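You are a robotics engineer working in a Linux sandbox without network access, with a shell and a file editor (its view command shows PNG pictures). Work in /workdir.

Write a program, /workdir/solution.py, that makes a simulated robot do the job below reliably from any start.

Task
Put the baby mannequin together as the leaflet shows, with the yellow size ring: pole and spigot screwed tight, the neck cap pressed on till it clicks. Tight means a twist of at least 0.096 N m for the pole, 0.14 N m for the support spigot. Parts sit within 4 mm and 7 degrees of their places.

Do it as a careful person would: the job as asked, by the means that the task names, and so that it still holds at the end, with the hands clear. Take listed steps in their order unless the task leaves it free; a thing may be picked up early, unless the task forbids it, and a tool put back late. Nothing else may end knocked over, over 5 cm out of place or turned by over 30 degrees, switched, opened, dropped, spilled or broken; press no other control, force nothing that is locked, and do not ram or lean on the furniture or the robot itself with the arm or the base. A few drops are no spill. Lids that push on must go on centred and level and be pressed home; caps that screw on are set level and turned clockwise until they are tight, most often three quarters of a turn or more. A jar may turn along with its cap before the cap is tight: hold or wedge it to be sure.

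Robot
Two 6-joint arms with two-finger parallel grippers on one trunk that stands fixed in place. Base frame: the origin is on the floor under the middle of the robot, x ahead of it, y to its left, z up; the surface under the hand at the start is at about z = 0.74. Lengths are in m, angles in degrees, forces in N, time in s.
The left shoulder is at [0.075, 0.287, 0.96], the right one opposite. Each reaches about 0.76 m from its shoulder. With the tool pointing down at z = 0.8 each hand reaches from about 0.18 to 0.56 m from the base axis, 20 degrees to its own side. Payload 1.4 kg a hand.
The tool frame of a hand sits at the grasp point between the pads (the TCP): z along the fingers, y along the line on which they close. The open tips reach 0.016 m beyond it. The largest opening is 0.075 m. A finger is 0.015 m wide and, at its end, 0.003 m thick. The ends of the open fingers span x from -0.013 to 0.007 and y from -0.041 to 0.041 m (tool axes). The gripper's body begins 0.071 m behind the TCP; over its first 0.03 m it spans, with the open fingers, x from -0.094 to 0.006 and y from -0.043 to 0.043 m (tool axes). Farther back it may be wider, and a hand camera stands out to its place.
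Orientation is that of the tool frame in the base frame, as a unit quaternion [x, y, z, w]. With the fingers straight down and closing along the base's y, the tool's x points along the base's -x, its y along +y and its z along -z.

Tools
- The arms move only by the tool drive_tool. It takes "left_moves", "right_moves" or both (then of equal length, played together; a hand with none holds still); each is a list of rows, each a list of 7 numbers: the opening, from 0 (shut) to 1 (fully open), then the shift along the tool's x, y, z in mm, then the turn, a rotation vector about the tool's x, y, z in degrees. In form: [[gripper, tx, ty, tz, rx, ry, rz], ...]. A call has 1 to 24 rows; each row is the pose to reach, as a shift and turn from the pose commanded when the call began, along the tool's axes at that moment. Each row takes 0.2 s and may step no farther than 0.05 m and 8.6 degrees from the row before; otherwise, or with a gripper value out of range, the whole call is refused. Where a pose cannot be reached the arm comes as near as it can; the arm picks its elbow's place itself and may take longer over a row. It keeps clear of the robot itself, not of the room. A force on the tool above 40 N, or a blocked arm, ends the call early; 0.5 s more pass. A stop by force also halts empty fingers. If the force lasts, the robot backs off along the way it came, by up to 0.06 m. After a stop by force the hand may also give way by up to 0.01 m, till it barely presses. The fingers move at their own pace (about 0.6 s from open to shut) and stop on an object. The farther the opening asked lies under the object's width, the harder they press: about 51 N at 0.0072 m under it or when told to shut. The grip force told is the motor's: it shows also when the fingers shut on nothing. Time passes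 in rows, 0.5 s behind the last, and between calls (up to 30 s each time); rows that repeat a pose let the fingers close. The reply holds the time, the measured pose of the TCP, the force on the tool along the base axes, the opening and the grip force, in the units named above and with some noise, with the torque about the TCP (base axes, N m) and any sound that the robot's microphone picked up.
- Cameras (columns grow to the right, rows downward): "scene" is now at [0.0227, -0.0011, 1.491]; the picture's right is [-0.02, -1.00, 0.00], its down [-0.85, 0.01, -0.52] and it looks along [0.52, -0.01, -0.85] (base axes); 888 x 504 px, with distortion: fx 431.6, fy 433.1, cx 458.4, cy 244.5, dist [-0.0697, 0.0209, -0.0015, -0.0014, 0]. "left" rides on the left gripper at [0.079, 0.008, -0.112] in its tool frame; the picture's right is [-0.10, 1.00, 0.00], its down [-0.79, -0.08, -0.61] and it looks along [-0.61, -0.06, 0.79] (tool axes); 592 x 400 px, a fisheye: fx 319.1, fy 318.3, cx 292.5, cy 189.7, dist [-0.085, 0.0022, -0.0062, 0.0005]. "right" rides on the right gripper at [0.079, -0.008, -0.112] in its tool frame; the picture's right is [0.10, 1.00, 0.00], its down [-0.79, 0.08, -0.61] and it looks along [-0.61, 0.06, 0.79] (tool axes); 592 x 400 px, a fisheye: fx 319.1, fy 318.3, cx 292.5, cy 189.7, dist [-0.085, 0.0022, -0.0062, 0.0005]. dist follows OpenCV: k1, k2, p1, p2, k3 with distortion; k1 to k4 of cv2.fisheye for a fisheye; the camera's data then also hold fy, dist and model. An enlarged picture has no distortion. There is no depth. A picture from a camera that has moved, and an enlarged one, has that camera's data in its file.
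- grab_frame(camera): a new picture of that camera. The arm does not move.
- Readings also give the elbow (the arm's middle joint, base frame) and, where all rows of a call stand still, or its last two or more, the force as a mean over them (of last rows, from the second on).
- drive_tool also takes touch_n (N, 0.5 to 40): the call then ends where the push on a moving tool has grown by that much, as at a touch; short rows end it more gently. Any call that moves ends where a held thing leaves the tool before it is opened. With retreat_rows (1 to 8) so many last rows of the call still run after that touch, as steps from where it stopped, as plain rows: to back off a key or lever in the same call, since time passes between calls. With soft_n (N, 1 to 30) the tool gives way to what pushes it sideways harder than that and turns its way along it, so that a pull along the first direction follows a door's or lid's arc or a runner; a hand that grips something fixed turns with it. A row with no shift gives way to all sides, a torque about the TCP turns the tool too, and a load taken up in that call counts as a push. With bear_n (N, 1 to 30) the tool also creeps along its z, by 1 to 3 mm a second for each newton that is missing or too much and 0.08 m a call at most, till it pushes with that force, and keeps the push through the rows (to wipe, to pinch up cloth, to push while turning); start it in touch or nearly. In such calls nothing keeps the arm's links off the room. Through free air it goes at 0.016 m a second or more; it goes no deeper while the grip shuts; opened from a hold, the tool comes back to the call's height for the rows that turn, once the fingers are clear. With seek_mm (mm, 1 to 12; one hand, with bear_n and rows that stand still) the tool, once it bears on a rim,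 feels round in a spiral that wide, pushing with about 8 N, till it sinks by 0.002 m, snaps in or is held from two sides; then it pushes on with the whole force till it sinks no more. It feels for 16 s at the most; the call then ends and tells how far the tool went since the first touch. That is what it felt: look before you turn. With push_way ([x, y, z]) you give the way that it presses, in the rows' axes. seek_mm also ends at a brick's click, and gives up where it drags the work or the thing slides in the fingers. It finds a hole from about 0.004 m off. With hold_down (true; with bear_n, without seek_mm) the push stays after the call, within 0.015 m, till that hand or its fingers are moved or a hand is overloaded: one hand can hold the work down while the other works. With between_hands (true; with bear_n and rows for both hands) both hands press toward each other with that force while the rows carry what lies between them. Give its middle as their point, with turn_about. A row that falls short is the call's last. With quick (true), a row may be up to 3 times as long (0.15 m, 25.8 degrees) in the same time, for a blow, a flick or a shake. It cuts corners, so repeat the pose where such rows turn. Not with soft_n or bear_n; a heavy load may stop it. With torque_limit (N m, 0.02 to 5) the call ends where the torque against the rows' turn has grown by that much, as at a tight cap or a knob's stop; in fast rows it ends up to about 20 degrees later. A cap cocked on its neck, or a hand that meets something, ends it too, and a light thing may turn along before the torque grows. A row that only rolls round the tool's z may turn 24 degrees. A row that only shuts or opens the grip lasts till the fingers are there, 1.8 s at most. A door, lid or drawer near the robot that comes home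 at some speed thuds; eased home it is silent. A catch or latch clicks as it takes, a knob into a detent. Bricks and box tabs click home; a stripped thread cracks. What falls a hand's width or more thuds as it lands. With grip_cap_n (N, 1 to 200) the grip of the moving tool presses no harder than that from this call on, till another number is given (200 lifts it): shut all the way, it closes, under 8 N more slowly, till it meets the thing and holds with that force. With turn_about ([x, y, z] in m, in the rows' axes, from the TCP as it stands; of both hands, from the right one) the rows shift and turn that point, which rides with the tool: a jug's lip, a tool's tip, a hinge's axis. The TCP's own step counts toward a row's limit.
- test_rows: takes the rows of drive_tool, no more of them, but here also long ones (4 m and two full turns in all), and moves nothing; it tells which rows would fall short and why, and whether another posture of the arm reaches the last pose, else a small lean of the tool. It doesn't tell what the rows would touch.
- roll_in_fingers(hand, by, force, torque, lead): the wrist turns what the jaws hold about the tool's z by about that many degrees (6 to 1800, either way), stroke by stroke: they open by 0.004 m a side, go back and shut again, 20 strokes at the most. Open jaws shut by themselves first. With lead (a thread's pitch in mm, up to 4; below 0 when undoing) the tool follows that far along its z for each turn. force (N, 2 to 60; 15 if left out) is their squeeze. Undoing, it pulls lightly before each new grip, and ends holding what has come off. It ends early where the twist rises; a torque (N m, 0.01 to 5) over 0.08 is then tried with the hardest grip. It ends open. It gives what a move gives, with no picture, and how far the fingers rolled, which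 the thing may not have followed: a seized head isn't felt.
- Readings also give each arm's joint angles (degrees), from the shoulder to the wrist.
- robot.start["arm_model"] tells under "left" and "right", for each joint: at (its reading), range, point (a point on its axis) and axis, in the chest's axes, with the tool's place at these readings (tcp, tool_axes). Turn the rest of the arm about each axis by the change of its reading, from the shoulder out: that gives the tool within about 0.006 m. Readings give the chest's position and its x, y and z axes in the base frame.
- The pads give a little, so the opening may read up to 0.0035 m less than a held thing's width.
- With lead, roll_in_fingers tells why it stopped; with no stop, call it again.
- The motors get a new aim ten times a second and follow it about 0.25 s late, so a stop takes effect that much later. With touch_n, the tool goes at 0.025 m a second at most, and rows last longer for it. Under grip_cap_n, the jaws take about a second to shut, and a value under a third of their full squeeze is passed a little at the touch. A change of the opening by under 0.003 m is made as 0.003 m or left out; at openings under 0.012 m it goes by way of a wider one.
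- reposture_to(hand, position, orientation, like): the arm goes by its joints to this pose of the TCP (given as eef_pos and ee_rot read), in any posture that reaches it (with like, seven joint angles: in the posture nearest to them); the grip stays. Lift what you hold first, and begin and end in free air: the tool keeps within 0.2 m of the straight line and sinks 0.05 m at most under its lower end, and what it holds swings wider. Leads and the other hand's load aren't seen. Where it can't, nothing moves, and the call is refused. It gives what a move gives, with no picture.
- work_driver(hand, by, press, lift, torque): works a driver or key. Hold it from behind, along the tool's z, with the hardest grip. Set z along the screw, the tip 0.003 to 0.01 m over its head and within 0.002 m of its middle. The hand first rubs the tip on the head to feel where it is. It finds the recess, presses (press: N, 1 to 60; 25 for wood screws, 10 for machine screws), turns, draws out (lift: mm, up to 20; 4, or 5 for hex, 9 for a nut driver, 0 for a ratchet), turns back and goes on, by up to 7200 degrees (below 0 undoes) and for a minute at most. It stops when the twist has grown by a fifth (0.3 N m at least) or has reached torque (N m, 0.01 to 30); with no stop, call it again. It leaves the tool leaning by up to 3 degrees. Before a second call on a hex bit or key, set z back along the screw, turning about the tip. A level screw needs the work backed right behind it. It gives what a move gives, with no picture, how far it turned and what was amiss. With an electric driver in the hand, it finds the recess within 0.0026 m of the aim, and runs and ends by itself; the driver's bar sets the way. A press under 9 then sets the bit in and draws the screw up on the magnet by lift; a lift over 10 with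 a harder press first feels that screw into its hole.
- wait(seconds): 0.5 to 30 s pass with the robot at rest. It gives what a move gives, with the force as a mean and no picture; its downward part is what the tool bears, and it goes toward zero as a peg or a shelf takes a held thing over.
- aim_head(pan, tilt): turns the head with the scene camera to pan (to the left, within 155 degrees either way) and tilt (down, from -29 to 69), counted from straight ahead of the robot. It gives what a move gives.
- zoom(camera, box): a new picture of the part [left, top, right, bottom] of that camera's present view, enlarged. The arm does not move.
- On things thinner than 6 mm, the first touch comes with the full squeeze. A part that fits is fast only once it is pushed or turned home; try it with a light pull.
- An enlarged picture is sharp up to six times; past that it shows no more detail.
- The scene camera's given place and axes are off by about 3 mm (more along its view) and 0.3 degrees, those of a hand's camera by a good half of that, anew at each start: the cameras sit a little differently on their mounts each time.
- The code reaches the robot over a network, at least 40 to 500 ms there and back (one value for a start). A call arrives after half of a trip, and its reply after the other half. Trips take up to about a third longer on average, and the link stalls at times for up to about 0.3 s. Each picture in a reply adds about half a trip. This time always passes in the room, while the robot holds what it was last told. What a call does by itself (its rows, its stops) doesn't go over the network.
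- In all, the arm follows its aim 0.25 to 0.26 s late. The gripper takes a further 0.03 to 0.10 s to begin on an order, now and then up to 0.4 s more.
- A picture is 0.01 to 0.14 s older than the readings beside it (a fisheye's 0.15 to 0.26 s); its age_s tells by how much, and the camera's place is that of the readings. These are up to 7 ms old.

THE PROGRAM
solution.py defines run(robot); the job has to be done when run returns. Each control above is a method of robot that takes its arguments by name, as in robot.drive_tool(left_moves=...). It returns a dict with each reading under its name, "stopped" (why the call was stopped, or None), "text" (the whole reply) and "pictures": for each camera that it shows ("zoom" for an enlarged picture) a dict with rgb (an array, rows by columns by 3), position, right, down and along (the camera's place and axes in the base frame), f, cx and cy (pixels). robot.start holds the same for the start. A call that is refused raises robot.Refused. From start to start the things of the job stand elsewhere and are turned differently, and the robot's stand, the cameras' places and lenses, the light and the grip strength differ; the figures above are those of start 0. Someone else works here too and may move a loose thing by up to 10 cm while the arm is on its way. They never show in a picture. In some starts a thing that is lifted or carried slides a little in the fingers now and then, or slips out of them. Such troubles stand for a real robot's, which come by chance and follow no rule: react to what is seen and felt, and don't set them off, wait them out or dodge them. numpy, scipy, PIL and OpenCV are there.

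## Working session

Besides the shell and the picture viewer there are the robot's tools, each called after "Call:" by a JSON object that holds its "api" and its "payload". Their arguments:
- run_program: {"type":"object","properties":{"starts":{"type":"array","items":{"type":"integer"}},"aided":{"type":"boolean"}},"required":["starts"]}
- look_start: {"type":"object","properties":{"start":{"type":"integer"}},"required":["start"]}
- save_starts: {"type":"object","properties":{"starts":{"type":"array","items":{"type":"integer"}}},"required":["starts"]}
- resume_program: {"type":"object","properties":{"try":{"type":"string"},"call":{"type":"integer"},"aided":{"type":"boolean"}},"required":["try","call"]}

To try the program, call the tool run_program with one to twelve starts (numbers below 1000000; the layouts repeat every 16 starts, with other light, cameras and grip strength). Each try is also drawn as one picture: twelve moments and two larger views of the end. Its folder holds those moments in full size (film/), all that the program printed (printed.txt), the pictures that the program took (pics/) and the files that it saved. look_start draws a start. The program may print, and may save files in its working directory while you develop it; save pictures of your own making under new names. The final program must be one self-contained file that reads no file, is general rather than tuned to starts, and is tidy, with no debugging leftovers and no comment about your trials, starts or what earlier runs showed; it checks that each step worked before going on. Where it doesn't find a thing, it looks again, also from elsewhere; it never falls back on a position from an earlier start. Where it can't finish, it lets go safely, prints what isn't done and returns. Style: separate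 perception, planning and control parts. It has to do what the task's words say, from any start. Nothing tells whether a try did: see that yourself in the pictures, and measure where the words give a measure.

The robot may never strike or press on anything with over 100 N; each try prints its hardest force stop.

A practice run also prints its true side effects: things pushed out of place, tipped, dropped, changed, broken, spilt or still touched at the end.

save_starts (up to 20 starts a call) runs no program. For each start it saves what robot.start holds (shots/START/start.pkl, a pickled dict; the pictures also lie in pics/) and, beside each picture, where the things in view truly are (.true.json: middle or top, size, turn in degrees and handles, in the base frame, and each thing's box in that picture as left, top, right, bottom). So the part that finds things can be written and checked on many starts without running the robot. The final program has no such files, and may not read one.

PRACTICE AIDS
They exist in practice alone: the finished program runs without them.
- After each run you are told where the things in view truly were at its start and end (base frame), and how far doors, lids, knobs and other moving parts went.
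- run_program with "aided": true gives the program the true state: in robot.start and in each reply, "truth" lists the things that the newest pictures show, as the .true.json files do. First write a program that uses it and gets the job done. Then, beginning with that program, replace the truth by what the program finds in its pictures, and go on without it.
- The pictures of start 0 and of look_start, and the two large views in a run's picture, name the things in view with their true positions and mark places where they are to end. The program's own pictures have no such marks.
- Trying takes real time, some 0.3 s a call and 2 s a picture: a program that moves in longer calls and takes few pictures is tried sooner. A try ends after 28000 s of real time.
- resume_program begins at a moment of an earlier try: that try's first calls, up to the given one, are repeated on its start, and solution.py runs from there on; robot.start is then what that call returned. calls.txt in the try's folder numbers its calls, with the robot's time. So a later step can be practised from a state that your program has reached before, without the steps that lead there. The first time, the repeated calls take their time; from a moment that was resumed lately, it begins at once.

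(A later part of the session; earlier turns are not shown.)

```bash
cd /workdir && cat src/50_room.py src/52_grasps.py src/53_joints.py src/55_plans.py; cat /tmp/t.py /tmp/a.py
```

```text
# ======================================================================================
# Planning: clearance and paths
# ======================================================================================

def cover_balls(shape, T):
    """Balls that cover a shape's surface, in the frame where it has the pose T."""
    spacing = np.sqrt(shape.areas.sum() / 160)
    points = apply(T, cloud(shape, spacing))
    return np.c_[points, np.full(len(points), 0.3 * spacing)]


class Room:
    """What one arm has to keep clear of: the table, the things, the other arm and the stand."""
    FAR = 0.04
    BACK_X = 0.82
    STAND = np.array([0.16, 0.92])

    def __init__(self, hand, bodies, other=None):
        self.hand, self.other = hand, other
        points = [apply(b.world(), cloud(b.shape)) for b in bodies] + [np.zeros((1, 3))]
        self.tree = cKDTree(np.concatenate(points), balanced_tree=False)

    def gaps(self, actual, on_tool):
        """For each posture, the least gap to the table, and that to anything else."""
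        centres, radii = self.hand.balls(actual, on_tool)
        x, y, z = np.moveaxis(centres, -1, 0)
        gaps = np.full(x.shape, self.FAR)
        for chosen in (radii < 0.015, radii >= 0.015):
            reach = self.FAR + radii[chosen].max()
            gaps[..., chosen] = self.tree.query(centres[..., chosen, :], distance_upper_bound=reach)[0]
        gaps = np.minimum(gaps, np.minimum(self.BACK_X - x, np.maximum(x - self.STAND[0], z - self.STAND[1])))
        gaps = (np.minimum(gaps, np.hypot(x, y) - 0.12) - radii).min(-1)
        if self.other is not None:
            big = radii > 0.008
            distance = norm(centres[..., big, None, :] - self.other[:, :3]) - radii[big, None] - self.other[:, 3]
            gaps = np.minimum(gaps, distance.min((-1, -2)))
        return (z - radii).min(-1) - TABLE_Z, np.minimum(gaps, self.FAR)

    def gap(self, actual, on_tool):
        return np.minimum(*self.gaps(actual, on_tool))

    def route(self, start, goal, on_tool, upright=None, wanted=0.02):
        """True postures from start to goal that keep the wanted gap; upright is a tool axis."""
        hand, random = self.hand, np.random.default_rng(0)
        A, B = hand.base() @ hand.linkage.forward(np.array([start, goal]))
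        ends = self.gap(np.array([start, goal]), on_tool) - 1.5 * MM

        def passable(a, b, wanted):
            way = np.linspace(a, b, int(self._length(a, b) / 0.012) + 2)
            need = np.minimum(wanted, np.minimum(ends[0] + 0.15 * self._length(way, start),
                                                 ends[1] + 0.15 * self._length(way, goal)))
            if upright is not None:
                rise = (hand.linkage.forward(way)[:, 2, :3] @ upright)
                if rise.min() < min(rise[0], rise[-1], np.cos(12 * DEG)) - 0.01:
                    return False
            return all((self.gap(way[k::3], on_tool) >= need[k::3]).all() for k in range(min(3, len(way))))

        if passable(start, goal, wanted):
            return [goal]
        nodes = np.array([start, goal])
        for count, share in ((400, 1.0), (1200, 0.7), (2500, 0.45)):
            nodes = np.r_[nodes, self._stations(A, B, count, upright is None, random, on_tool, share * wanted)]
            lengths = self._length(nodes[:, None], nodes) + 0.04
            checked = set()
            for _ in range(250):
                before = dijkstra(lengths, indices=0, return_predecessors=True)[1]
                if before[1] < 0:
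                    break
                path = [1]
                while path[-1]:
                    path.append(before[path[-1]])
                for a, b in zip(path, path[1:]):
                    if (a, b) not in checked and not passable(nodes[a], nodes[b], share * wanted):
                        lengths[a, b] = lengths[b, a] = np.inf
                        break
                    checked.add((a, b))
                else:
                    return list(nodes[path[-2::-1]])
        raise Trouble("found no free way for the arm")

    @staticmethod
    def _length(a, b):
        return norm((a - b) * (0.5, 0.5, 0.45, 0.25, 0.2, 0.15))

    def _stations(self, A, B, count, may_tip, random, on_tool, wanted):
        """Free postures scattered about the way between two poses."""
        t = random.uniform(-0.3, 1.3, count).clip(0, 1)
        near = random.choice([0.25, 0.6, 1.0], count)[:, None]
        R = A[:3, :3] @ Rotation.from_rotvec(t[:, None] * rotvec(A[:3, :3].T @ B[:3, :3])).as_matrix()
        turns = random.normal(0, 0.4, (count, 3)) * near * (may_tip, may_tip, 1)
        p = A[:3, 3] + t[:, None] * (B - A)[:3, 3]
        p += near * random.uniform((-0.2, -0.15, -0.08), (0.08, 0.15, 0.3), (count, 3))
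        actual = self.hand.rough(poses(Rotation.from_rotvec(turns).as_matrix() @ R, p))
        actual = actual[self.hand.margin(actual) > 3 * DEG][:count // 4]
        return actual[self.gap(actual, on_tool) > wanted] if len(actual) else actual

# ======================================================================================
# Planning: how the parts can lie and be held
# ======================================================================================

def spins(count):
    return poses(rotations(UP, np.arange(count) * 2 * np.pi / count), np.zeros(3))


class Grasps:
    """Tool poses in a part's frame, each with its width and cost, and the part's symmetry."""
    SPARE = 10 * MM
    BACKS = np.array([0, 0.015, 0.045])

    def __init__(self, name, symmetry, rows):
        tree = cKDTree(cloud(SHAPES[name]))

        def fits(T, width, _):
            tool = tool_balls(width + self.SPARE)
            centres = apply(T, tool[:, :3] - self.BACKS[:, None, None] * UP)
            return (tree.query(centres, distance_upper_bound=0.04)[0] - tool[:, 3]).min() > MM

        self.T, self.width, self.cost = (np.array(column) for column in zip(*[r for r in rows if fits(*r)]))
        self.opening = np.minimum(self.width + self.SPARE, OPEN)
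        self.spins = spins(symmetry)


def grasp(azimuth, tilt, point, beyond, width, cost, sideways=False, at=np.eye(4)):
    """The fingers lean so about a point of the part, and end so far below it or beside it (mm)."""
    R = leaning(azimuth * DEG, tilt * DEG)
    way = (np.sign(tilt) * heading(azimuth * DEG) if sideways else -UP) @ R
    depth = ((FINGER[-3:, 1:3] * way[0] + FINGER[-3:, :1] * way[2]).max() + way[0] - beyond) / way[2]
    T = at @ pose(R, np.array(point) * MM) @ shift((MM, 0, -np.clip(depth, 3, 14) * MM))
    return T, width * MM, cost


def round_grasps(width, height, beyond, tilts, azimuths=(0,)):
    return [grasp(azimuth, tilt, (0, 0, height), beyond, width, (tilt / 60) ** 2)
            for azimuth in azimuths for tilt in tilts]


def rod_grasps(width, height):
    return round_grasps(width, height + 2, 12, (0, 15, 30)) + [
        grasp(0, tilt, (0, 0, height), beyond, width, ((size - 45) / 60) ** 2 + cost, True)
        for size in (45, 52, 60, 70, 80, 90, 100, 110, 120, 135) for tilt in (size, -size)
        for beyond, cost in ((width / 2 - 2, 0), (4, 1))]


def tenon_grasps(z):
    return [grasp(azimuth, tilt, (0, 0, z + 13), 9.5, width, (tilt / 70) ** 2)
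            for azimuth, width in ((0, 28), (90, 50)) for tilt in range(-60, 61, 5)]


def limb_grasps():
    rows = []
    for z in (-10, -40, -70):
        x, a, b = (np.interp(z, LIMB[:, 3], column) for column in LIMB[:, :3].T)
        at = pose(rot(EY * -15 * DEG), (x * MM, 0, z * MM))
        rows += [grasp(roll, tilt, (0, 0, 0), 9, 2 * np.hypot(a * np.sin(roll * DEG), b * np.cos(roll * DEG)),
                       ((size - 90) / 70) ** 2, True, at)
                 for roll in range(0, 360, 20) for size in range(50, 131, 20) for tilt in (size, -size)]
    return rows


GRASPS = {name: Grasps(name, symmetry, rows) for name, symmetry, rows in (
    ("foot", 24, round_grasps(23.6, 19, 7, range(-30, 46, 15))),
    ("cover", 24, round_grasps(54, 7, 5.5, (-45, -30, -15, 0, 15, 30, 38, 45))),
    ("yellow", 24, round_grasps(34, 11, 7.5, (-45, -30, -15, 0, 15, 30, 38, 45))),
    ("pole", 24, rod_grasps(18, 36)),
    ("spigot", 24, rod_grasps(20, 36)),
    ("hip", 2, tenon_grasps(110.3)),
    ("waist", 2, tenon_grasps(70.3)),
    ("chest", 2, round_grasps(29.8, 127, 9, range(-60, 66, 5), range(0, 180, 15))),
    ("arm", 1, limb_grasps()),
    ("neck", 24, round_grasps(54, 22, 11, range(-60, 66, 5))),
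    ("cap", 24, round_grasps(24, 21, 8.5, range(-60, 66, 5))))}

# ======================================================================================
# Planning: how the parts go together
# ======================================================================================

class Joint:
    """A part goes straight down onto its host: heights in mm, in the host's frame.

    mouth is where the two first meet, lip the height of that spot on the part, seat the height
    of the part's origin when it is home, and bite how deep it must be to count as entered.
    """

    def __init__(self, host, mouth, seat, bite, within, lip=0.0, ways=0, force=4.0, aside=0.0, hook=(0, 0)):
        self.host, self.ways, self.force = host, ways, force
        self.tilt, self.offset = hook[0] * DEG, hook[1] * MM
        self.bite, self.within = bite * MM, within * MM
        self.lip = np.array([0, 0, lip]) * MM
        self.seat = shift(np.array([aside, 0, seat]) * MM)
        self.travel = (mouth - seat - lip) * MM

    def seats(self):
        """Every pose, in the host's frame, in which the part is home."""
        return poses(rotations(UP, np.arange(0, 360, 180 if self.ways else 15) * DEG), np.zeros(3)) @ self.seat


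JOINTS = {
    "cover": Joint("foot", 22, 10, 4, 0.5, hook=(9, 1.8)),
    "pole": Joint("foot", 33, 27, 3, 0.4, force=2.5, hook=(9, 0.8)),
    "yellow": Joint("pole", 55, 0, 4, 0.5, force=1.5, hook=(10, 1.8)),
    "spigot": Joint("pole", 66, 60, 3, 0.4, force=2.5, hook=(9, 0.8)),
    "hip": Joint("spigot", 54, -20, 7, 0.8, lip=40),
    "waist": Joint("hip", 134.3, 110.3, 7, 0.8, ways=2),
    "chest": Joint("waist", 94.3, 70.3, 7, 0.8, ways=2),
    "arm": Joint("chest", 85, 54, 3, 0.3, ways=2, aside=76.3, force=2),
    "neck": Joint("chest", 137, 115.3, 6.5, 0.7),
    "cap": Joint("neck", 43, 34, 2.5, 0.4),
}

# ======================================================================================
# Planning: which hand takes a part, how, and by which stops and hand-overs
# ======================================================================================

class Site:
    """A place of a part, and what it costs each hand to hold the part there by each grasp."""

    def __init__(self, rooms, grasps, T, rise, extra=0.0):
        self.rooms, self.grasps, self.T, self.rise = rooms, grasps, T, rise
        self.tools = T @ grasps.spins @ grasps.T[:, None]
        self.costs = np.full((2, *self.tools.shape[:2]), np.inf)
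        self.checked = np.zeros(self.costs.shape[:2], bool)
        up = self.tools[..., 2, :]
        fingers = up[..., :3] @ FINGER_BALLS[:, :3].T - FINGER_BALLS[:, 3] - up[..., 1:2] * FINGER_BALLS[:, 1]
        fingers -= np.abs(up[..., 1:2]) * (grasps.opening[:, None, None] / 2 + FINGER_BALLS[:, 1])
        palm = up[..., :3] @ PALM_BALLS[:, :3].T - PALM_BALLS[:, 3]
        clear = np.minimum(fingers.min(-1), palm.min(-1) - 3 * MM) + up[..., 3] > TABLE_Z + 0.5 * MM
        for costs, room in zip(self.costs, rooms):
            margin = room.hand.margin(room.hand.rough(self.stations(self.tools[clear]))).min(-1)
            costs[clear] = np.where(margin > 2 * DEG, 4 * np.exp(-margin / (6 * DEG)), np.inf)
        self.costs += (grasps.cost / 2 + extra)[:, None]

    def stations(self, tools):
        """The poses that a hand passes here: at the grasp, backed off, and raised."""
        backed = [tools @ shift(UP * -back) for back in Grasps.BACKS]
        return np.stack(backed + [shift(UP * self.rise) @ tools], -3)

    def check(self, h, g):
        """Adds the cost of coming near other things."""
        usable, room = np.isfinite(self.costs[h, g]), self.rooms[h]
        actual = room.hand.rough(self.stations(self.tools[g, usable]))
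        gaps = room.gaps(actual, tool_balls(self.grasps.opening[g]))[1].min(-1)
        self.costs[h, g, usable] += np.where(gaps > 1.5 * MM, 4 * np.exp(-gaps.clip(0) / (4 * MM)), np.inf)
        self.checked[h, g] = True

    def spin(self, h, g):
        return self.grasps.spins[self.costs[h, g].argmin()]


class Hold:
    """A hand and its grasp: the tool's pose in the part's frame."""

    def __init__(self, hand, T, width):
        self.hand, self.T, self.width = hand, T, width


class Plan:
    """The holds by which a part goes from where it is to the goal: its seat, or a stop on the table."""

    def __init__(self, cost, holds=(), goal=None, final=False):
        self.cost, self.holds, self.goal, self.final = cost, holds, goal, final


def tools_gap(A, B, opening):
    """The gap between two tools at these poses, the second also on its way there."""
    tool = tool_balls(opening)
    first, second = apply(A, tool[:, :3]), apply(B, tool[:, :3] - Grasps.BACKS[:, None, None] * UP)
    return (norm(first[:, None, None] - second) - tool[:, 3, None, None] - tool[:, 3]).min()


class Planner:
    STOP_COST = 3.5

    def __init__(self, cell):
        self.cell = cell

    def room(self, hand, without=(), extra=(), alone=False):
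        """The obstacles for a hand; alone leaves out the other arm."""
        other = self.cell.other(hand)
        bodies = [b for b in self.cell.things if hand.tool not in b.chain() and b not in without]
        centres, radii = other.balls(other.actual(), tool_balls(other.width))
        return Room(hand, bodies + list(extra), None if alone else np.c_[centres, radii])

    def rooms(self, without=(), extra=()):
        return [self.room(hand, without, extra, True) for hand in self.cell.hands]

    def free_spots(self, body, count=6):
        """Places on the table, near both hands, with room round them for this part."""
        grid = np.mgrid[0.37:0.6:0.01, -0.4:0.4:0.01].reshape(2, -1).T
        points = np.concatenate([apply(b.world(), cloud(b.shape, 6 * MM)) for b in self.cell.things if b is not body])
        spare = np.minimum(cKDTree(points[:, :2]).query(grid)[0], grid[:, 0] - 0.33) - body.shape.radius
        worth = np.where(spare > 0.008, np.minimum(spare, 0.06) - 0.15 * norm(grid - (0.4, 0)), -np.inf)
        spots = []
        while len(spots) < count and np.isfinite(worth.max()):
            spots.append(grid[worth.argmax()])
            worth[norm(grid - spots[-1]) < 0.09] = -np.inf
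        return spots

    def stops(self, body, rooms):
        """Sites on the table where the part can be put down to be taken anew."""
        grasps, rest = GRASPS[body.name], RESTS[body.name][0]
        turns = spins(1 if rest[2, 2] > 0.9 and len(grasps.spins) > 2 else 12)
        return [Site(rooms, grasps, shift((*spot, MM)) @ yaw @ rest, 0.04)
                for spot in self.free_spots(body) for yaw in turns]

    def plan(self, body, goals, rise):
        """The cheapest way to bring a part to one of the goal poses, as far as its first stop."""
        rooms, grasps = self.rooms([body]), GRASPS[body.name]
        source = Site(rooms, grasps, body.world(), 0.04)
        far = np.abs(grasps.T[:, 2, 3] + 0.01) / 0.025 if body.name == "arm" else 0
        ends = [Site(rooms, grasps, T, rise, far) for T in goals]
        plan = self.chain(source, [], ends, body.name == "arm")
        if plan.cost > self.STOP_COST + 1.5 and body.name != "arm":
            plan = self.chain(source, self.stops(body, rooms), ends, False)
        return plan

    def chain(self, source, stops, ends, may_pass):
        """Searches a graph of sites and holds; clearance is checked only where the best chain passes."""
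        sites, grasps = [source, *stops, *ends], source.grasps
        n, count = len(sites), len(grasps.T)
        graph = np.full((n + 2 * count, n + 2 * count), np.inf)
        if may_pass:
            apart = norm(grasps.T[:, None, :3, 3] - grasps.T[:, :3, 3]) > 0.05
            facing = grasps.T[:, :3, 2] @ grasps.T[:, :3, 2].T
            passes = np.where(apart & (facing < 0), self.STOP_COST + facing + grasps.cost[:, None] + grasps.cost, np.inf)
            graph[n:n + count, n + count:] = graph[n + count:, n:n + count] = passes

        def enter(s):
            costs = sites[s].costs.min(-1).ravel() + 1e-3
            graph[n:, s] = costs + self.STOP_COST * (s <= len(stops))
            graph[s, n:] = costs if s <= len(stops) else np.inf

        def sound(a, b):
            if min(a, b) >= n:
                first, second = (a - n) % count, (b - n) % count
                if tools_gap(grasps.T[first], grasps.T[second], OPEN) < 0.012:
                    graph[a, b] = np.inf
                return np.isfinite(graph[a, b])
            site, way = sites[min(a, b)], divmod(max(a, b) - n, count)
            if site.checked[way]:
                return True
            site.check(*way)
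            enter(min(a, b))
            return False

        for s in range(n):
            enter(s)
        while True:
            totals, before = dijkstra(graph, indices=0, return_predecessors=True)
            path = [n - len(ends) + totals[n - len(ends):n].argmin()]
            if not np.isfinite(totals[path[0]]):
                return Plan(np.inf)
            while path[0]:
                path.insert(0, before[path[0]])
            if all([sound(a, b) for a, b in zip(path, path[1:])]):
                break
        ways = [divmod(node - n, count) for node in itertools.takewhile(lambda node: node >= n, path[1:])]
        site, spin = sites[path[len(ways) + 1]], source.spin(*ways[0])
        holds = [Hold(self.cell.hands[h], spin @ grasps.T[g], grasps.width[g]) for h, g in ways]
        return Plan(totals[path[-1]], holds, site.T @ site.spin(*ways[-1]) @ inv(spin), site in ends)

    def opening(self, hold, body):
        """The opening that leaves the fingers the most room on both of their sides."""
        room, tool = self.room(hold.hand, [body], alone=True), body.world() @ hold.T
        actual = hold.hand.rough(np.array([tool @ shift(UP * -back) for back in Grasps.BACKS]))

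        def worth(opening):
            table, things = room.gaps(actual, tool_balls(opening))
            return min(table.min() + 5 * MM, things.min(), (opening - hold.width) / 2) + opening / 100

        return max(np.minimum(hold.width + np.array([10, 14, 18, 24]) * MM, OPEN), key=worth)

    def meeting(self, body, hold):
        """A pose of the part in free air where it can pass from the hand that has it to this hold."""
        giver, random = self.cell.other(hold.hand), np.random.default_rng(0)
        places = poses(Rotation.random(20000, random).as_matrix(),
                       random.uniform((0.3, -0.25, 0.92), (0.5, 0.25, 1.15), (20000, 3)))
        tools = [(giver, inv(body.T)), (hold.hand, hold.T), (hold.hand, hold.T @ shift(UP * -0.07)),
                 (giver, inv(body.T) @ shift(UP * -0.07))]
        margins = np.min([hand.margin(hand.rough(places @ T)) for hand, T in tools], 0)
        rooms, best = dict(zip(self.cell.hands, self.rooms([body]))), (0, None)
        for i in np.argsort(-margins)[:min(150, (margins > 5 * DEG).sum())]:
            postures = [(hand, hand.rough(places[i] @ T)) for hand, T in tools]
            gap = min(rooms[hand].gap(q, tool_balls(OPEN)) for hand, q in postures)
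            (a, r), (b, s) = (hand.balls(q, PALM_BALLS) for hand, q in postures[:2])
            gap = min(gap, (norm(a[:, None] - b) - r[:, None] - s).min())
            best = max(best, (min(gap / 0.04, margins[i] / (25 * DEG)), places[i]), key=lambda b: b[0])
        if best[0] < 0.2:
            raise Trouble(f"found no place to hand the {body.name} over")
        return best[1]

    def strokes(self, point):
        """The hand and the first and last azimuth of the widest turn about an upright axis."""
        best = (0, None, 0, 0)
        for hand in self.cell.hands:
            radial = point - hand.base()[:3, 3]
            azimuths = np.arctan2(radial[1], radial[0]) + np.arange(-120, 121, 5) * DEG
            tools = poses(leaning(azimuths, 0 * azimuths), point)
            margin = np.minimum(*(hand.margin(hand.rough(shift(UP * up) @ tools)) for up in (0, 0.04)))
            edges = np.flatnonzero(np.diff(np.r_[0, margin > 5 * DEG, 0])).reshape(-1, 2)
            for a, b in edges:
                worth = (b - a) + np.median(margin[a:b]) / DEG / 4
                best = max(best, (worth, hand, azimuths[b - 1], azimuths[a]), key=lambda b: b[0])
        return best[1:]
exec(open('/workdir/dev/lib.py').read())
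for s in map(int,sys.argv[1:]):
    c=Cell(Fake(load_survey(s)['start']));c.things=[Body(n,SHAPES[n],T) for n,T in pickle.load(open(f'/tmp/known{s}.pkl','rb'))];p=Planner(c);N=lambda n:c.named(n)[0];msg=f'{s%16} foot {N("foot").T[:2,3]}'
    for n in ('cover','pole','yellow','spigot','hip','waist','chest','arm','arm','neck','cap'):
        bs=[b for b in c.named(n) if b.parent is None];j=JOINTS[n];host=N(j.host) if c.named(j.host) else None
        if not bs or host is None: msg+=f' {n} missing';continue
        b=bs[0];seats=j.seats() if n=='arm' else j.seat[None]
        if n=='arm': seats=[x for x in seats if not any(o.parent and np.allclose(o.T,x) for o in c.named(n))]
        if n=='hip': seats=[inv(host.world())@pose(rot(UP*np.pi/2),apply(host.world(),j.seat[:3,3]))]
        t=time.time();msg+=f' | {n} ';r=min(norm((b.middle()-h.base()[:3,3])[:2]) for h in c.hands)
        for k in range(4):
            pl=p.plan(b,[host.world()@x for x in seats],j.travel+.02)
            msg+=(f"{pl.cost:.1f} " if not k else ',')+''.join(m.hand.name[0] for m in pl.holds)
            if pl.goal is None: msg+=f'r{r:.3f}';break
            if len(pl.holds)>1:
                b.parent=pl.holds[0].hand.tool;b.T=inv(pl.holds[0].T)
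                try: p.meeting(b,pl.holds[1])
                except Trouble: msg+='NOMEET'
                b.parent=None
            b.T=pl.goal
            if pl.final: break
        b.T=min(j.seats(),key=lambda x:norm(twist(inv(host.world()@x)@b.T))) if pl.final else seats[0];b.parent=host
        if n in('pole','spigot'): b.T=shift(-UP*.005)@b.T
    print(msg,flush=True)
exec(open('/workdir/dev/lib.py').read())
for n in map(int,sys.argv[1:]):
    tr=layout_truth(n%16);t0=time.time();c,views=offline_survey(n)
    print(n,brief([b for b in c.things if b.name not in LYING],tr),[round(b.marks[0],2) for b in c.things if b.name in LYING],round(time.time()-t0),flush=True)
    c.things=[b for b in c.things if b.name not in LYING];k=len(c.things);names=list(c.LARGE+c.SMALL)
    for b in c.things[1:]: names.remove(b.name)
    left,hide=c.seek(views,names)
    print('    ',brief(c.things[k:],tr),left,len(hide),round(time.time()-t0),flush=True)
    pickle.dump([(b.name,b.T) for b in c.things],open(f'/tmp/known{n}.pkl','wb'))
```

```bash
cd /workdir && cat src/60_motion.py src/65_insert.py src/70_skills.py
```

```text
# ======================================================================================
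# Control: moving the arms
# ======================================================================================

class Drive:
    """Moves one arm, making up for the friction and the softness of its joints."""
    STIFFNESS = np.array([80, 80, 80, 10, 10, 10.0])
    PLAY = np.array([0.35, 1.4, 1.0, 1.35, 1.0, 1.05]) * DEG
    TAP = np.array([0.75, 1.8, 1.55, 1.7, 1.25, 1.2]) * DEG

    def __init__(self, cell, hand):
        self.cell, self.hand = cell, hand
        self.aim, self.drift, self.grip = hand.q.copy(), np.zeros(6), 1.0
        self.taps, self.play = np.array([self.TAP, self.TAP]), self.PLAY.copy()
        self.record = []

    def rows(self, rows, **options):
        return self.cell.call("drive_tool", **{self.hand.name + "_moves": rows}, **options)

    def sag(self, q):
        return self.drift - self.hand.load_torque(q) / self.STIFFNESS

    def command(self, postures, **options):
        """Sends the motors through these postures, one a row."""
        postures = np.clip(postures, self.hand.linkage.low, self.hand.linkage.high)
        marks = [self.aim]
        for q in postures:
            step = twist(inv(self.hand.told(marks[-1])) @ self.hand.told(q))
            count = int(max(norm(step[:3]) / 0.046, norm(step[3:]) / (8 * DEG))) + 1
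            marks += list(np.linspace(marks[-1], q, count + 1)[1:])
        for i in range(1, len(marks), 24):
            back = inv(self.hand.told(self.aim))
            steps = [twist(back @ self.hand.told(q)) for q in marks[i:i + 24]]
            reply = self.rows([[self.grip, *(s[:3] / MM).tolist(), *(s[3:] / DEG).tolist()] for s in steps],
                              **options)
            self.aim = marks[i:i + 24][-1]
            if reply["stopped"]:
                self.aim = self.hand.q + self.sag(self.hand.q)
                break
        return reply

    def led(self, marks):
        """The aims that take the joints through these postures, each led by its friction."""
        lead, leads = np.zeros(6), []
        for step in np.diff(marks, axis=0):
            lead = np.clip(lead + step / (0.15 * DEG), -1, 1)
            leads.append(lead * self.play)
        return np.array([q + self.sag(q) for q in marks[1:]]) + leads, leads[-1]

    def follow(self, postures, pace=0.03, free=True, **options):
        """Moves through read postures by so much a row."""
        marks = [self.hand.q]
        for q in postures:
            step = twist(inv(self.hand.told(marks[-1])) @ self.hand.told(q))
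            size = max(norm(step[:3]), 0.22 * norm(step[3:]), 0.15 * np.abs(q - marks[-1]).max())
            marks += list(np.linspace(marks[-1], q, int(size / pace) + 2)[1:])
        aims, lead = self.led(np.array(marks))
        reply = self.command([*aims, aims[-1], aims[-1], aims[-1] - lead], **options)
        if not reply["stopped"] and free:
            miss = np.clip(marks[-1] - self.hand.q, -0.8 * DEG, 0.8 * DEG)
            self.play = np.clip(self.play + 0.3 * miss * lead / self.play, 0.5 * self.PLAY, 1.7 * self.PLAY)
            self.record.append((marks[-1], lead / self.play, marks[-1] - self.hand.q, marks[-1] - marks[-2], self.hand.load and self.hand.load.name))
        return reply

    def straight(self, T, pace, start=None):
        start = self.hand.tool.T if start is None else start
        step = twist(inv(start) @ T)
        count = int(max(norm(step[:3]), 0.22 * norm(step[3:])) / pace) + 1
        return [self.hand.solve(blend(start, T, t)) for t in np.arange(1, count + 1) / count]

    def line(self, T, pace=0.01, **options):
        """Moves the tool straight to a true pose."""
        return self.follow(self.straight(T, pace), 1.5 * pace, **options)

    def reach(self, T, point=(0, 0, 0), within=2.5 * MM, pace=0.01, **options):
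        """Moves straight to a true pose, and once more where this point ends too far off."""
        for _ in range(2):
            reply = self.line(T, pace, **options)
            if reply["stopped"] or norm(apply(T, point) - apply(self.hand.tool.T, point)) < within:
                break
        return reply

    def tap(self, wanted):
        """Moves the joints by small angles with one short pulse, and learns how hard that takes."""
        before, joints = self.hand.q, np.arange(6)
        way = np.sign(wanted) * (np.abs(wanted) > 0.03 * DEG)
        side = (way > 0).astype(int)
        size = self.taps[side, joints] + np.minimum(np.abs(wanted), 0.8 * DEG) / 0.6
        rest = before + self.sag(before)
        self.command([rest + way * size, rest + wanted.clip(-0.3 * DEG, 0.3 * DEG) * np.abs(way)])
        went = (self.hand.q - before) * way
        seen = np.where(went > 0.07 * DEG, size - went / 0.6, np.maximum(size, self.taps[side, joints] + 0.15 * DEG))
        self.taps[side, joints] += np.abs(way) * 0.75 * (seen - self.taps[side, joints])
        self.taps = self.taps.clip(0.4 * self.TAP, 1.7 * self.TAP)

    def trim(self, T, point=(0, 0, 0), within=1.0 * MM, tries=8):
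        """Taps the joints till this point of the tool is near its place in the true pose."""
        for _ in range(tries):
            miss = apply(T, point) - apply(self.hand.tool.T, point)
            askew = rotvec(T[:3, :3] @ self.hand.tool.T[:3, :3].T)
            if norm(miss) < within and norm(askew) < 1.2 * DEG:
                return True
            A = self.hand.jacobian(point) / np.repeat([0.3 * MM, 0.5 * DEG], 3)[:, None]
            b = np.r_[miss / (0.3 * MM), askew / (0.5 * DEG)]
            self.tap(np.linalg.solve(A.T @ A + np.diag((np.array([1, 0.6, 0.6, 2, 2, 2]) * DEG / 4) ** -2), A.T @ b))
        return False

    def landing(self, point, mouth):
        """Lowered by the shoulder alone: the turn to the mouth's level, the miss there, its slopes."""
        J = self.hand.jacobian(point)[:3]
        gap = mouth - apply(self.hand.tool.T, point)
        slant = J[:2, 1] / J[2, 1]
        return gap[2] / J[2, 1], gap[:2] - slant * gap[2], J[:2] - np.outer(slant, J[2])

    def steer(self, point, mouth, within=0.25 * MM, tries=10):
        """Taps the finer joints till the shoulder's arc would take the point to the mouth."""
        ease = np.array([0.2, 0, 0.05, 1, 1, 0.5])
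        for _ in range(tries):
            _, miss, A = self.landing(point, mouth)
            if norm(miss) < within or norm(miss) > 10 * MM:
                return norm(miss) < within
            self.tap(ease * (A.T @ np.linalg.solve((A * ease) @ A.T, miss)))
        return False

    def force_aim(self, point, force):
        """What to add to the motors' aim so that this point of the tool pushes with a force."""
        return self.hand.jacobian(point)[:3].T @ force / self.STIFFNESS

    def lower(self, point, mouth, depth, force=4.0):
        """Lowers the point by the shoulder alone, till it is so deep in the mouth or bears on it."""
        q, level = self.hand.q, mouth[2] - depth
        extra = self.force_aim(point, -force * UP)
        rest = q + self.sag(q) + np.clip(extra / 2, -0.55 * self.play, 0.55 * self.play)
        rest[1] = (q + self.sag(q))[1] + self.play[1]
        travel, done = self.landing(point, mouth)[0], -0.5 * DEG
        for share in (0.3, 0.65, 1.0):
            goal = travel + share * max(extra[1], 1.2 * DEG)
            steps = np.linspace(done, goal, int(abs(goal - done) / (0.2 * DEG)) + 2)[1:]
            self.command([rest + np.eye(6)[1] * s for s in [*steps, goal]])
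            done = goal
            if apply(self.hand.tool.T, point)[2] < level:
                return True
        return False

    def push(self, point, force, path=(), sway=np.zeros(3), pace=1.2 * MM):
        """Pushes with a force while heading through true poses, swaying by a force meanwhile."""
        q, start, marks = self.hand.q, self.hand.tool.T, []
        extra = self.force_aim(point, force)
        for T in path:
            marks += self.straight(T, pace, start)
            start = T
        if marks:
            aims = self.led(np.array([q, *marks]))[0]
        else:
            aims = np.tile(q + self.sag(q) + np.eye(6)[1] * np.sign(extra[1]) * self.play[1],
                           (int(norm(force) / 2) + 2, 1))
        rows = np.arange(1, len(aims) + 1)[:, None]
        aims = aims + extra * np.minimum(2 * rows / norm(force), 1) + self.force_aim(point, sway) * np.sin(rows * np.pi / 3)
        rest = aims[-1] - self.force_aim(point, sway) * np.sin(len(aims) * np.pi / 3)
        return self.command([*aims, rest])

    def sync(self):
        """Makes the motors' aim known again, in free air."""
        T = self.hand.told(self.hand.q)
        self.aim = self.hand.q.copy()
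        return self.cell.call("reposture_to", hand=self.hand.name, position=T[:3, 3].tolist(),
                              orientation=Rotation.from_matrix(T[:3, :3]).as_quat().tolist(),
                              like=np.insert(self.aim / DEG, 2, 0).tolist())

    def relax(self):
        return self.command([self.hand.q + self.sag(self.hand.q)] * 2)

    def set_grip(self, opening, **options):
        self.grip = float(np.clip(opening / OPEN, 0, 1))
        return self.rows([[self.grip, 0, 0, 0, 0, 0, 0]], **options)


class Insertion:
    """Brings the part in a hand down onto its host, till it has this pose in the host's frame."""
    HOVER = 7 * MM

    def __init__(self, skills, hand, host, seat):
        self.cell, self.hand, self.drive = skills.cell, hand, skills.drives[hand]
        self.body, self.host, self.joint = hand.load, host, JOINTS[hand.load.name]
        self.seat = seat
        if not self.joint.ways:
            turned = inv(host.world()) @ self.body.world()
            self.seat = pose(rot(swing(turned[:3, 2], UP)) @ turned[:3, :3], seat[:3, 3])
        self.outward = unit((host.world() - hand.base())[:3, 3] * (1, 1, 0))
        self.low_side = -self.outward
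        self.across = np.cross(UP, self.low_side)

    def lip(self):
        return apply(self.body.T, self.joint.lip)

    def mouth(self):
        return apply(self.host.world() @ self.seat, self.joint.lip) + UP * self.joint.travel

    def gap(self):
        return apply(self.hand.tool.T, self.lip()) - self.mouth()

    def tool(self, gap, tilt=0.0):
        """The tool's pose with the part's lip so far from the mouth, dipping on the low side."""
        R = rot(self.across * tilt) @ (self.host.world() @ self.seat)[:3, :3]
        return pose(R, self.mouth() + gap) @ shift(-self.joint.lip) @ inv(self.body.T)

    def look(self, reach=2.5 * MM):
        cell, body, hand = self.cell, self.body, self.hand
        point = apply(body.world(), self.joint.lip)
        views = [cell.view(hand), cell.view(hand, point, 0.1 if body.name == 'arm' else max(0.08, 2 * body.shape.radius))]
        if reach > 3 * MM or body.name == 'arm':
            views.append(cell.view(None, point, 0.1 if body.name == 'arm' else 3 * body.shape.radius + 0.06))
        before = body.T.copy()
        loose = [body, self.host.chain()[-1]] + [b for b in cell.named("cover") if b.parent and b is not body]
        fit = cell.observe(views, loose, [hand], reach)
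        note("  look", [round(fit.support(b, v)[0], 2) for b in (body, self.host) for v in views], "in hand", twist(inv(before) @ body.T) * 1e3)
        picture("work_" + body.name, views, fit)

    def report(self, what):
        gap = self.gap() / MM
        note("  " + what, np.array([gap @ self.low_side, gap @ self.across, gap[2]]), self.hand.force, self.cell.robot.n, truth(self.cell, self.body))

    def entered(self):
        return self.gap()[2] < -self.joint.bite

    def hover(self, aim):
        """Holds the part over its mouth, so that lowering it by the shoulder lands it at the aim."""
        drive, joint = self.drive, self.joint
        J = self.hand.jacobian(self.lip())[:3, 1]
        drive.reach(self.tool(aim + J / J[2] * self.HOVER, joint.tilt), self.lip(), 3 * MM)
        for _ in range(3):
            self.look()
            self.report("hover")
            if norm(drive.landing(self.lip(), self.mouth() + aim)[1]) < 1.4 * joint.within:
                break
            drive.steer(self.lip(), self.mouth() + aim, joint.within)

    def hook(self):
        """Draws the tilted part over the rim till its low side catches and it sinks."""
        for pull in (1.5, 2.5, 3.5, 4.5):
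            gap = self.gap()
            if self.entered() or gap @ self.low_side < -2.5 * MM:
                break
            path = [self.tool(gap - self.low_side * 2.5 * MM - UP * 1.5 * MM, self.joint.tilt)]
            self.drive.push(self.lip(), -pull * self.low_side - 1.5 * UP, path, 2 * self.across, 0.5 * MM)
            self.report("drawn")

    def stir(self):
        for way in (self.across, self.outward):
            if not self.entered():
                self.drive.push(self.lip(), -2 * UP, [self.tool(self.gap() - UP * 4 * MM)], 3 * way, 0.4 * MM)
                self.report("stirred")

    def withdraw(self):
        gap = self.gap()
        self.drive.reach(shift(UP * (0.012 - gap[2])) @ self.hand.tool.T, self.lip(), 4 * MM, 0.004, free=False)

    def attempt(self, aside):
        joint = self.joint
        aim = self.low_side * joint.offset + aside
        self.hover(aim)
        self.drive.lower(self.lip(), self.mouth() + aim, joint.bite, 3.0)
        self.report("lowered")
        if joint.tilt:
            self.hook()
        else:
            self.stir()
        return self.entered()

    def settle(self):
        """Rights the part and pushes it down to its seat."""
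        joint, gap = self.joint, self.gap()
        path = [self.tool(gap * (1, 1, 0) + UP * max(gap[2] - 3 * MM, -joint.travel))] if joint.tilt else []
        self.drive.push(self.lip(), -0.5 * UP, path + [self.tool(-UP * (joint.travel + MM))], pace=2.5 * MM)
        self.report(f"slid of {joint.travel / MM:.1f}")
        if self.gap()[2] > 3 * MM - joint.travel:
            self.drive.push(self.lip(), -joint.force * UP, [self.tool(-UP * joint.travel)], pace=2.5 * MM)
            self.report(f"pushed of {joint.travel / MM:.1f}")
        self.drive.relax()

    def run(self):
        self.look(5 * MM)
        for aside in (0, 1, -1):
            if self.attempt(self.across * aside * MM):
                return self.settle()
            self.withdraw()
        raise Trouble(f"the {self.body.name} does not go on")

# ======================================================================================
# Control: skills
# ======================================================================================

class Skills:
    PARKED = np.array([-62, 4, 96, 78, 90, 0]) * DEG
    LOOKOUTS = np.array([(10, 9, 91, 80, 94, -65), (26, 12, 82, 62, 76, -31), (17, 10, 89, 79, 90, 2),
                         (15, 23, 67, 80, 95, 34)]) * DEG

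    def __init__(self, robot):
        self.cell = Cell(robot)
        self.planner = Planner(self.cell)
        self.drives = {hand: Drive(self.cell, hand) for hand in self.cell.hands}

    def travel_to(self, hand, actual, pace=0.03):
        on_tool, upright = tool_balls(hand.width), None
        if hand.load:
            on_tool = np.r_[on_tool, cover_balls(hand.load.shape, hand.load.T)]
            upright = hand.load.T[:3, 2] if hand.load.shape.radius > 0.085 else None
        way = self.planner.room(hand).route(hand.actual(), actual, on_tool, upright)
        reply = self.drives[hand].follow([q - hand.bias(q - hand.bias(q)) for q in way], pace)
        if reply["stopped"]:
            raise Trouble(f"the {hand.name} arm was stopped on its way: {reply['stopped']}")

    def travel(self, hand, T):
        self.travel_to(hand, hand.solve(T) + hand.bias(hand.solve(T)), 0.02 if hand.load else 0.03)

    def park(self, hand):
        if np.abs(hand.q - self.PARKED).max() > 8 * DEG:
            self.travel_to(hand, self.PARKED + hand.bias(self.PARKED))

    def calibrate(self, hand):
        """Looks at the things from several postures, to learn how the arm truly stands."""
        mounted = False
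        for q in self.LOOKOUTS:
            self.travel_to(hand, q + hand.bias(q))
            mounted = mounted or self.cell.find_mount(hand)
            note("locate", hand.name, mounted, self.cell.locate(hand), hand.doubt() / MM)
        self.park(hand)

    def grip(self, hold, body):
        """Closes the fingers on a part, and takes it that the part now moves with them."""
        hand, drive = hold.hand, self.drives[hold.hand]
        T = body.world() @ hold.T
        drive.trim(T, within=1.2 * MM)
        note("  after trim", twist(inv(T) @ hand.tool.T) * 1e3)
        drive.set_grip(0, grip_cap_n=200)
        note("  width", hand.width / MM, hold.width / MM, hand.squeeze)
        body.join(hand.tool)
        body.T = shift(-EY * apply(body.T, hold.T[:3, 3])[1]) @ body.T
        body.spread = np.diag(np.repeat([1.5 * MM, 2 * DEG], 3) ** 2)
        hand.load = body

    def pick(self, hold, body):
        cell, hand, drive = self.cell, hold.hand, self.drives[hold.hand]
        self.park(cell.other(hand))
        drive.grip = self.planner.opening(hold, body) / OPEN
        self.travel(hand, body.world() @ hold.T @ shift(UP * -Grasps.BACKS[-1]))
        for back in (0.018, 0):
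            views = [cell.view(hand), cell.view(None, body.middle(), 3 * body.shape.radius)]
            fit = cell.observe(views, [body], [hand])
            note("  pick look", np.round(fit.support(body), 2), np.round(fit.support(), 2), truth(cell, body))
            drive.line(body.world() @ hold.T @ shift(UP * -back))
        self.grip(hold, body)
        drive.line(shift(UP * 0.04) @ hand.tool.T)

    def release(self, hand, parent=None):
        body, drive = hand.load, self.drives[hand]
        opening = self.planner.opening(Hold(hand, inv(body.T), hand.width + 2 * MM), body)
        body.join(parent)
        hand.load = None
        drive.set_grip(opening)
        drive.line(hand.tool.T @ shift(UP * -Grasps.BACKS[-1]))

    def put_down(self, hand, goal):
        cell, body, drive = self.cell, hand.load, self.drives[hand]
        self.travel(hand, shift(UP * 0.04) @ goal @ inv(body.T))
        cell.observe([cell.view(hand), cell.view(None, body.middle(), 3 * body.shape.radius + 0.06)], [body], [hand])
        drive.reach(shift(UP * 4 * MM) @ goal @ inv(body.T))
        drive.push(apply(body.T, body.shape.centre), -1.5 * UP, [shift(-UP * 2 * MM) @ goal @ inv(body.T)])
        drive.relax()
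        note("  put down", twist(inv(goal) @ body.world()) * 1e3)
        self.release(hand)
        body.spread = np.diag(np.repeat([4 * MM, 5 * DEG], 3) ** 2)
        fit = cell.observe([cell.view(hand), cell.view(None, body.middle(), 3 * body.shape.radius + 0.06)], [body], [hand], 8 * MM)
        note("  lies", fit.support(body), truth(cell, body))

    def hand_over(self, hold, body):
        cell, taker, giver = self.cell, hold.hand, self.cell.other(hold.hand)
        self.travel(giver, self.planner.meeting(body, hold) @ inv(body.T))
        self.drives[taker].grip = 1.0
        self.travel(taker, body.world() @ hold.T @ shift(UP * -0.07))
        for back in (0.03, 0):
            views = [cell.view(taker), cell.view(giver), cell.view(None, body.middle(), 0.3)]
            fit = cell.observe(views, [body], cell.hands)
            note("  pass look", [round(fit.support(body, v)[0], 2) for v in views], truth(cell, body))
            picture("pass", views, fit)
            reply = self.drives[taker].line(body.world() @ hold.T @ shift(UP * -back))
            note("  ", says(reply))
        self.grip(hold, body)
        giver.load = None
        self.drives[giver].set_grip(OPEN)
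        self.drives[giver].line(giver.tool.T @ shift(UP * -0.07))
        self.park(giver)

    def fetch(self, body, goals, rise):
        """Takes a part so that it can go to one of the goal poses; gives the hand and that pose."""
        for _ in range(4):
            plan = self.planner.plan(body, goals, rise)
            note("plan", body.name, plan.cost, [(h.hand.name, np.round((body.world() @ h.T)[:3, 2], 2)) for h in plan.holds], plan.final)
            if not plan.holds:
                break
            self.pick(plan.holds[0], body)
            for hold in plan.holds[1:]:
                self.hand_over(hold, body)
            if plan.final:
                return plan.holds[-1].hand, plan.goal
            self.put_down(plan.holds[-1].hand, plan.goal)
        raise Trouble(f"found no way to take the {body.name}")

    def stroke(self, hand, axis, angles, force, **options):
        """Turns the tool about an upright axis through these angles, bearing down meanwhile."""
        drive, T = self.drives[hand], hand.tool.T
        postures = np.array([hand.solve(turn(UP * a, axis) @ T) for a in angles])
        bearing = [hand.linkage.jacobian(q)[2] * -force / drive.STIFFNESS for q in postures[1:]]
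        aims = drive.led(postures)[0] + bearing
        return drive.command([*aims, aims[-1]], **options)[hand.name + "_torque"][2]

    def screw(self, body, height, needed):
        cell, foot = self.cell, self.cell.named("foot")[0]
        hand, first, last = self.planner.strokes(apply(body.world(), (0, 0, height)))
        note("screw with", hand.name, first / DEG, last / DEG)
        drive, opening, level = self.drives[hand], 0.042, apply(body.world(), (0, 0, height))[2]

        def tool(azimuth, rise=0.0):
            return pose(leaning(azimuth, 0), (*foot.world()[:2, 3], level + rise))

        self.park(cell.other(hand))
        drive.grip = opening / OPEN
        self.travel(hand, tool(first, 0.05))
        cell.observe([cell.view(hand), cell.view(hand, body.middle(), 0.1)], [foot], [hand], 4 * MM)
        drive.line(tool(first))
        free = []
        for count in range(14):
            cell.observe([cell.view(hand)], [foot], [hand], 3 * MM)
            drive.trim(tool(first, hand.tool.T[2, 3] - level), within=1.5 * MM, tries=3)
            drive.set_grip(0, grip_cap_n=200)
            twists = []
            for _ in range(4):
                angles = np.linspace(0, (last - first) / 4, int((first - last) / (28 * DEG)) + 2)
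                twists.append(self.stroke(hand, foot.world()[:3, 3], angles, 4.0))
                if free and twists[-1] - np.median(free) > needed and len(twists) > 1 and twists[-2] - np.median(free) > needed:
                    break
            note("  stroke", count, np.array(twists), hand.width / MM, hand.squeeze, truth(cell, body), truth(cell, foot))
            tight = len(free) and min(twists[-2:]) - np.median(free) > needed
            free += twists
            drive.relax()
            drive.set_grip(opening)
            if tight:
                break
            now = first + wrap(yaw_of(hand.tool.T) + np.pi - first + np.pi - 0.3) - np.pi + 0.3
            drive.follow([hand.solve(tool(a)) for a in np.linspace(now, first, 20)], 0.04)
        drive.line(shift(UP * 0.045) @ hand.tool.T)

    def mount(self, body, seats=None):
        joint = JOINTS[body.name]
        host = self.cell.named(joint.host)[0]
        seats = joint.seats()[:1] if seats is None else seats
        rise = joint.travel + (0.075 if body.name == "hip" else 0.02)
        hand, goal = self.fetch(body, host.world() @ seats, rise)
        seat = inv(host.world()) @ goal
        self.travel(hand, shift(UP * rise) @ goal @ inv(body.T))
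        Insertion(self, hand, host, seat).run()
        if body.name == "cap":
            for force in (10, 20, 28):
                reply = self.drives[hand].push(apply(body.T, joint.lip), -force * UP)
                note("  press", force, hand.force, says(reply), truth(self.cell, body))
            self.drives[hand].relax()
        self.release(hand, host)
        body.T = pose(rot(UP * yaw_of(body.T if not joint.ways else seat)), seat[:3, 3])
        fit = self.cell.observe([self.cell.view(hand), self.cell.view(None, body.middle(), 0.3)], host.chain()[-1:], [hand])
        note("  released", fit.support(body), truth(self.cell, body), truth(self.cell, host))
```

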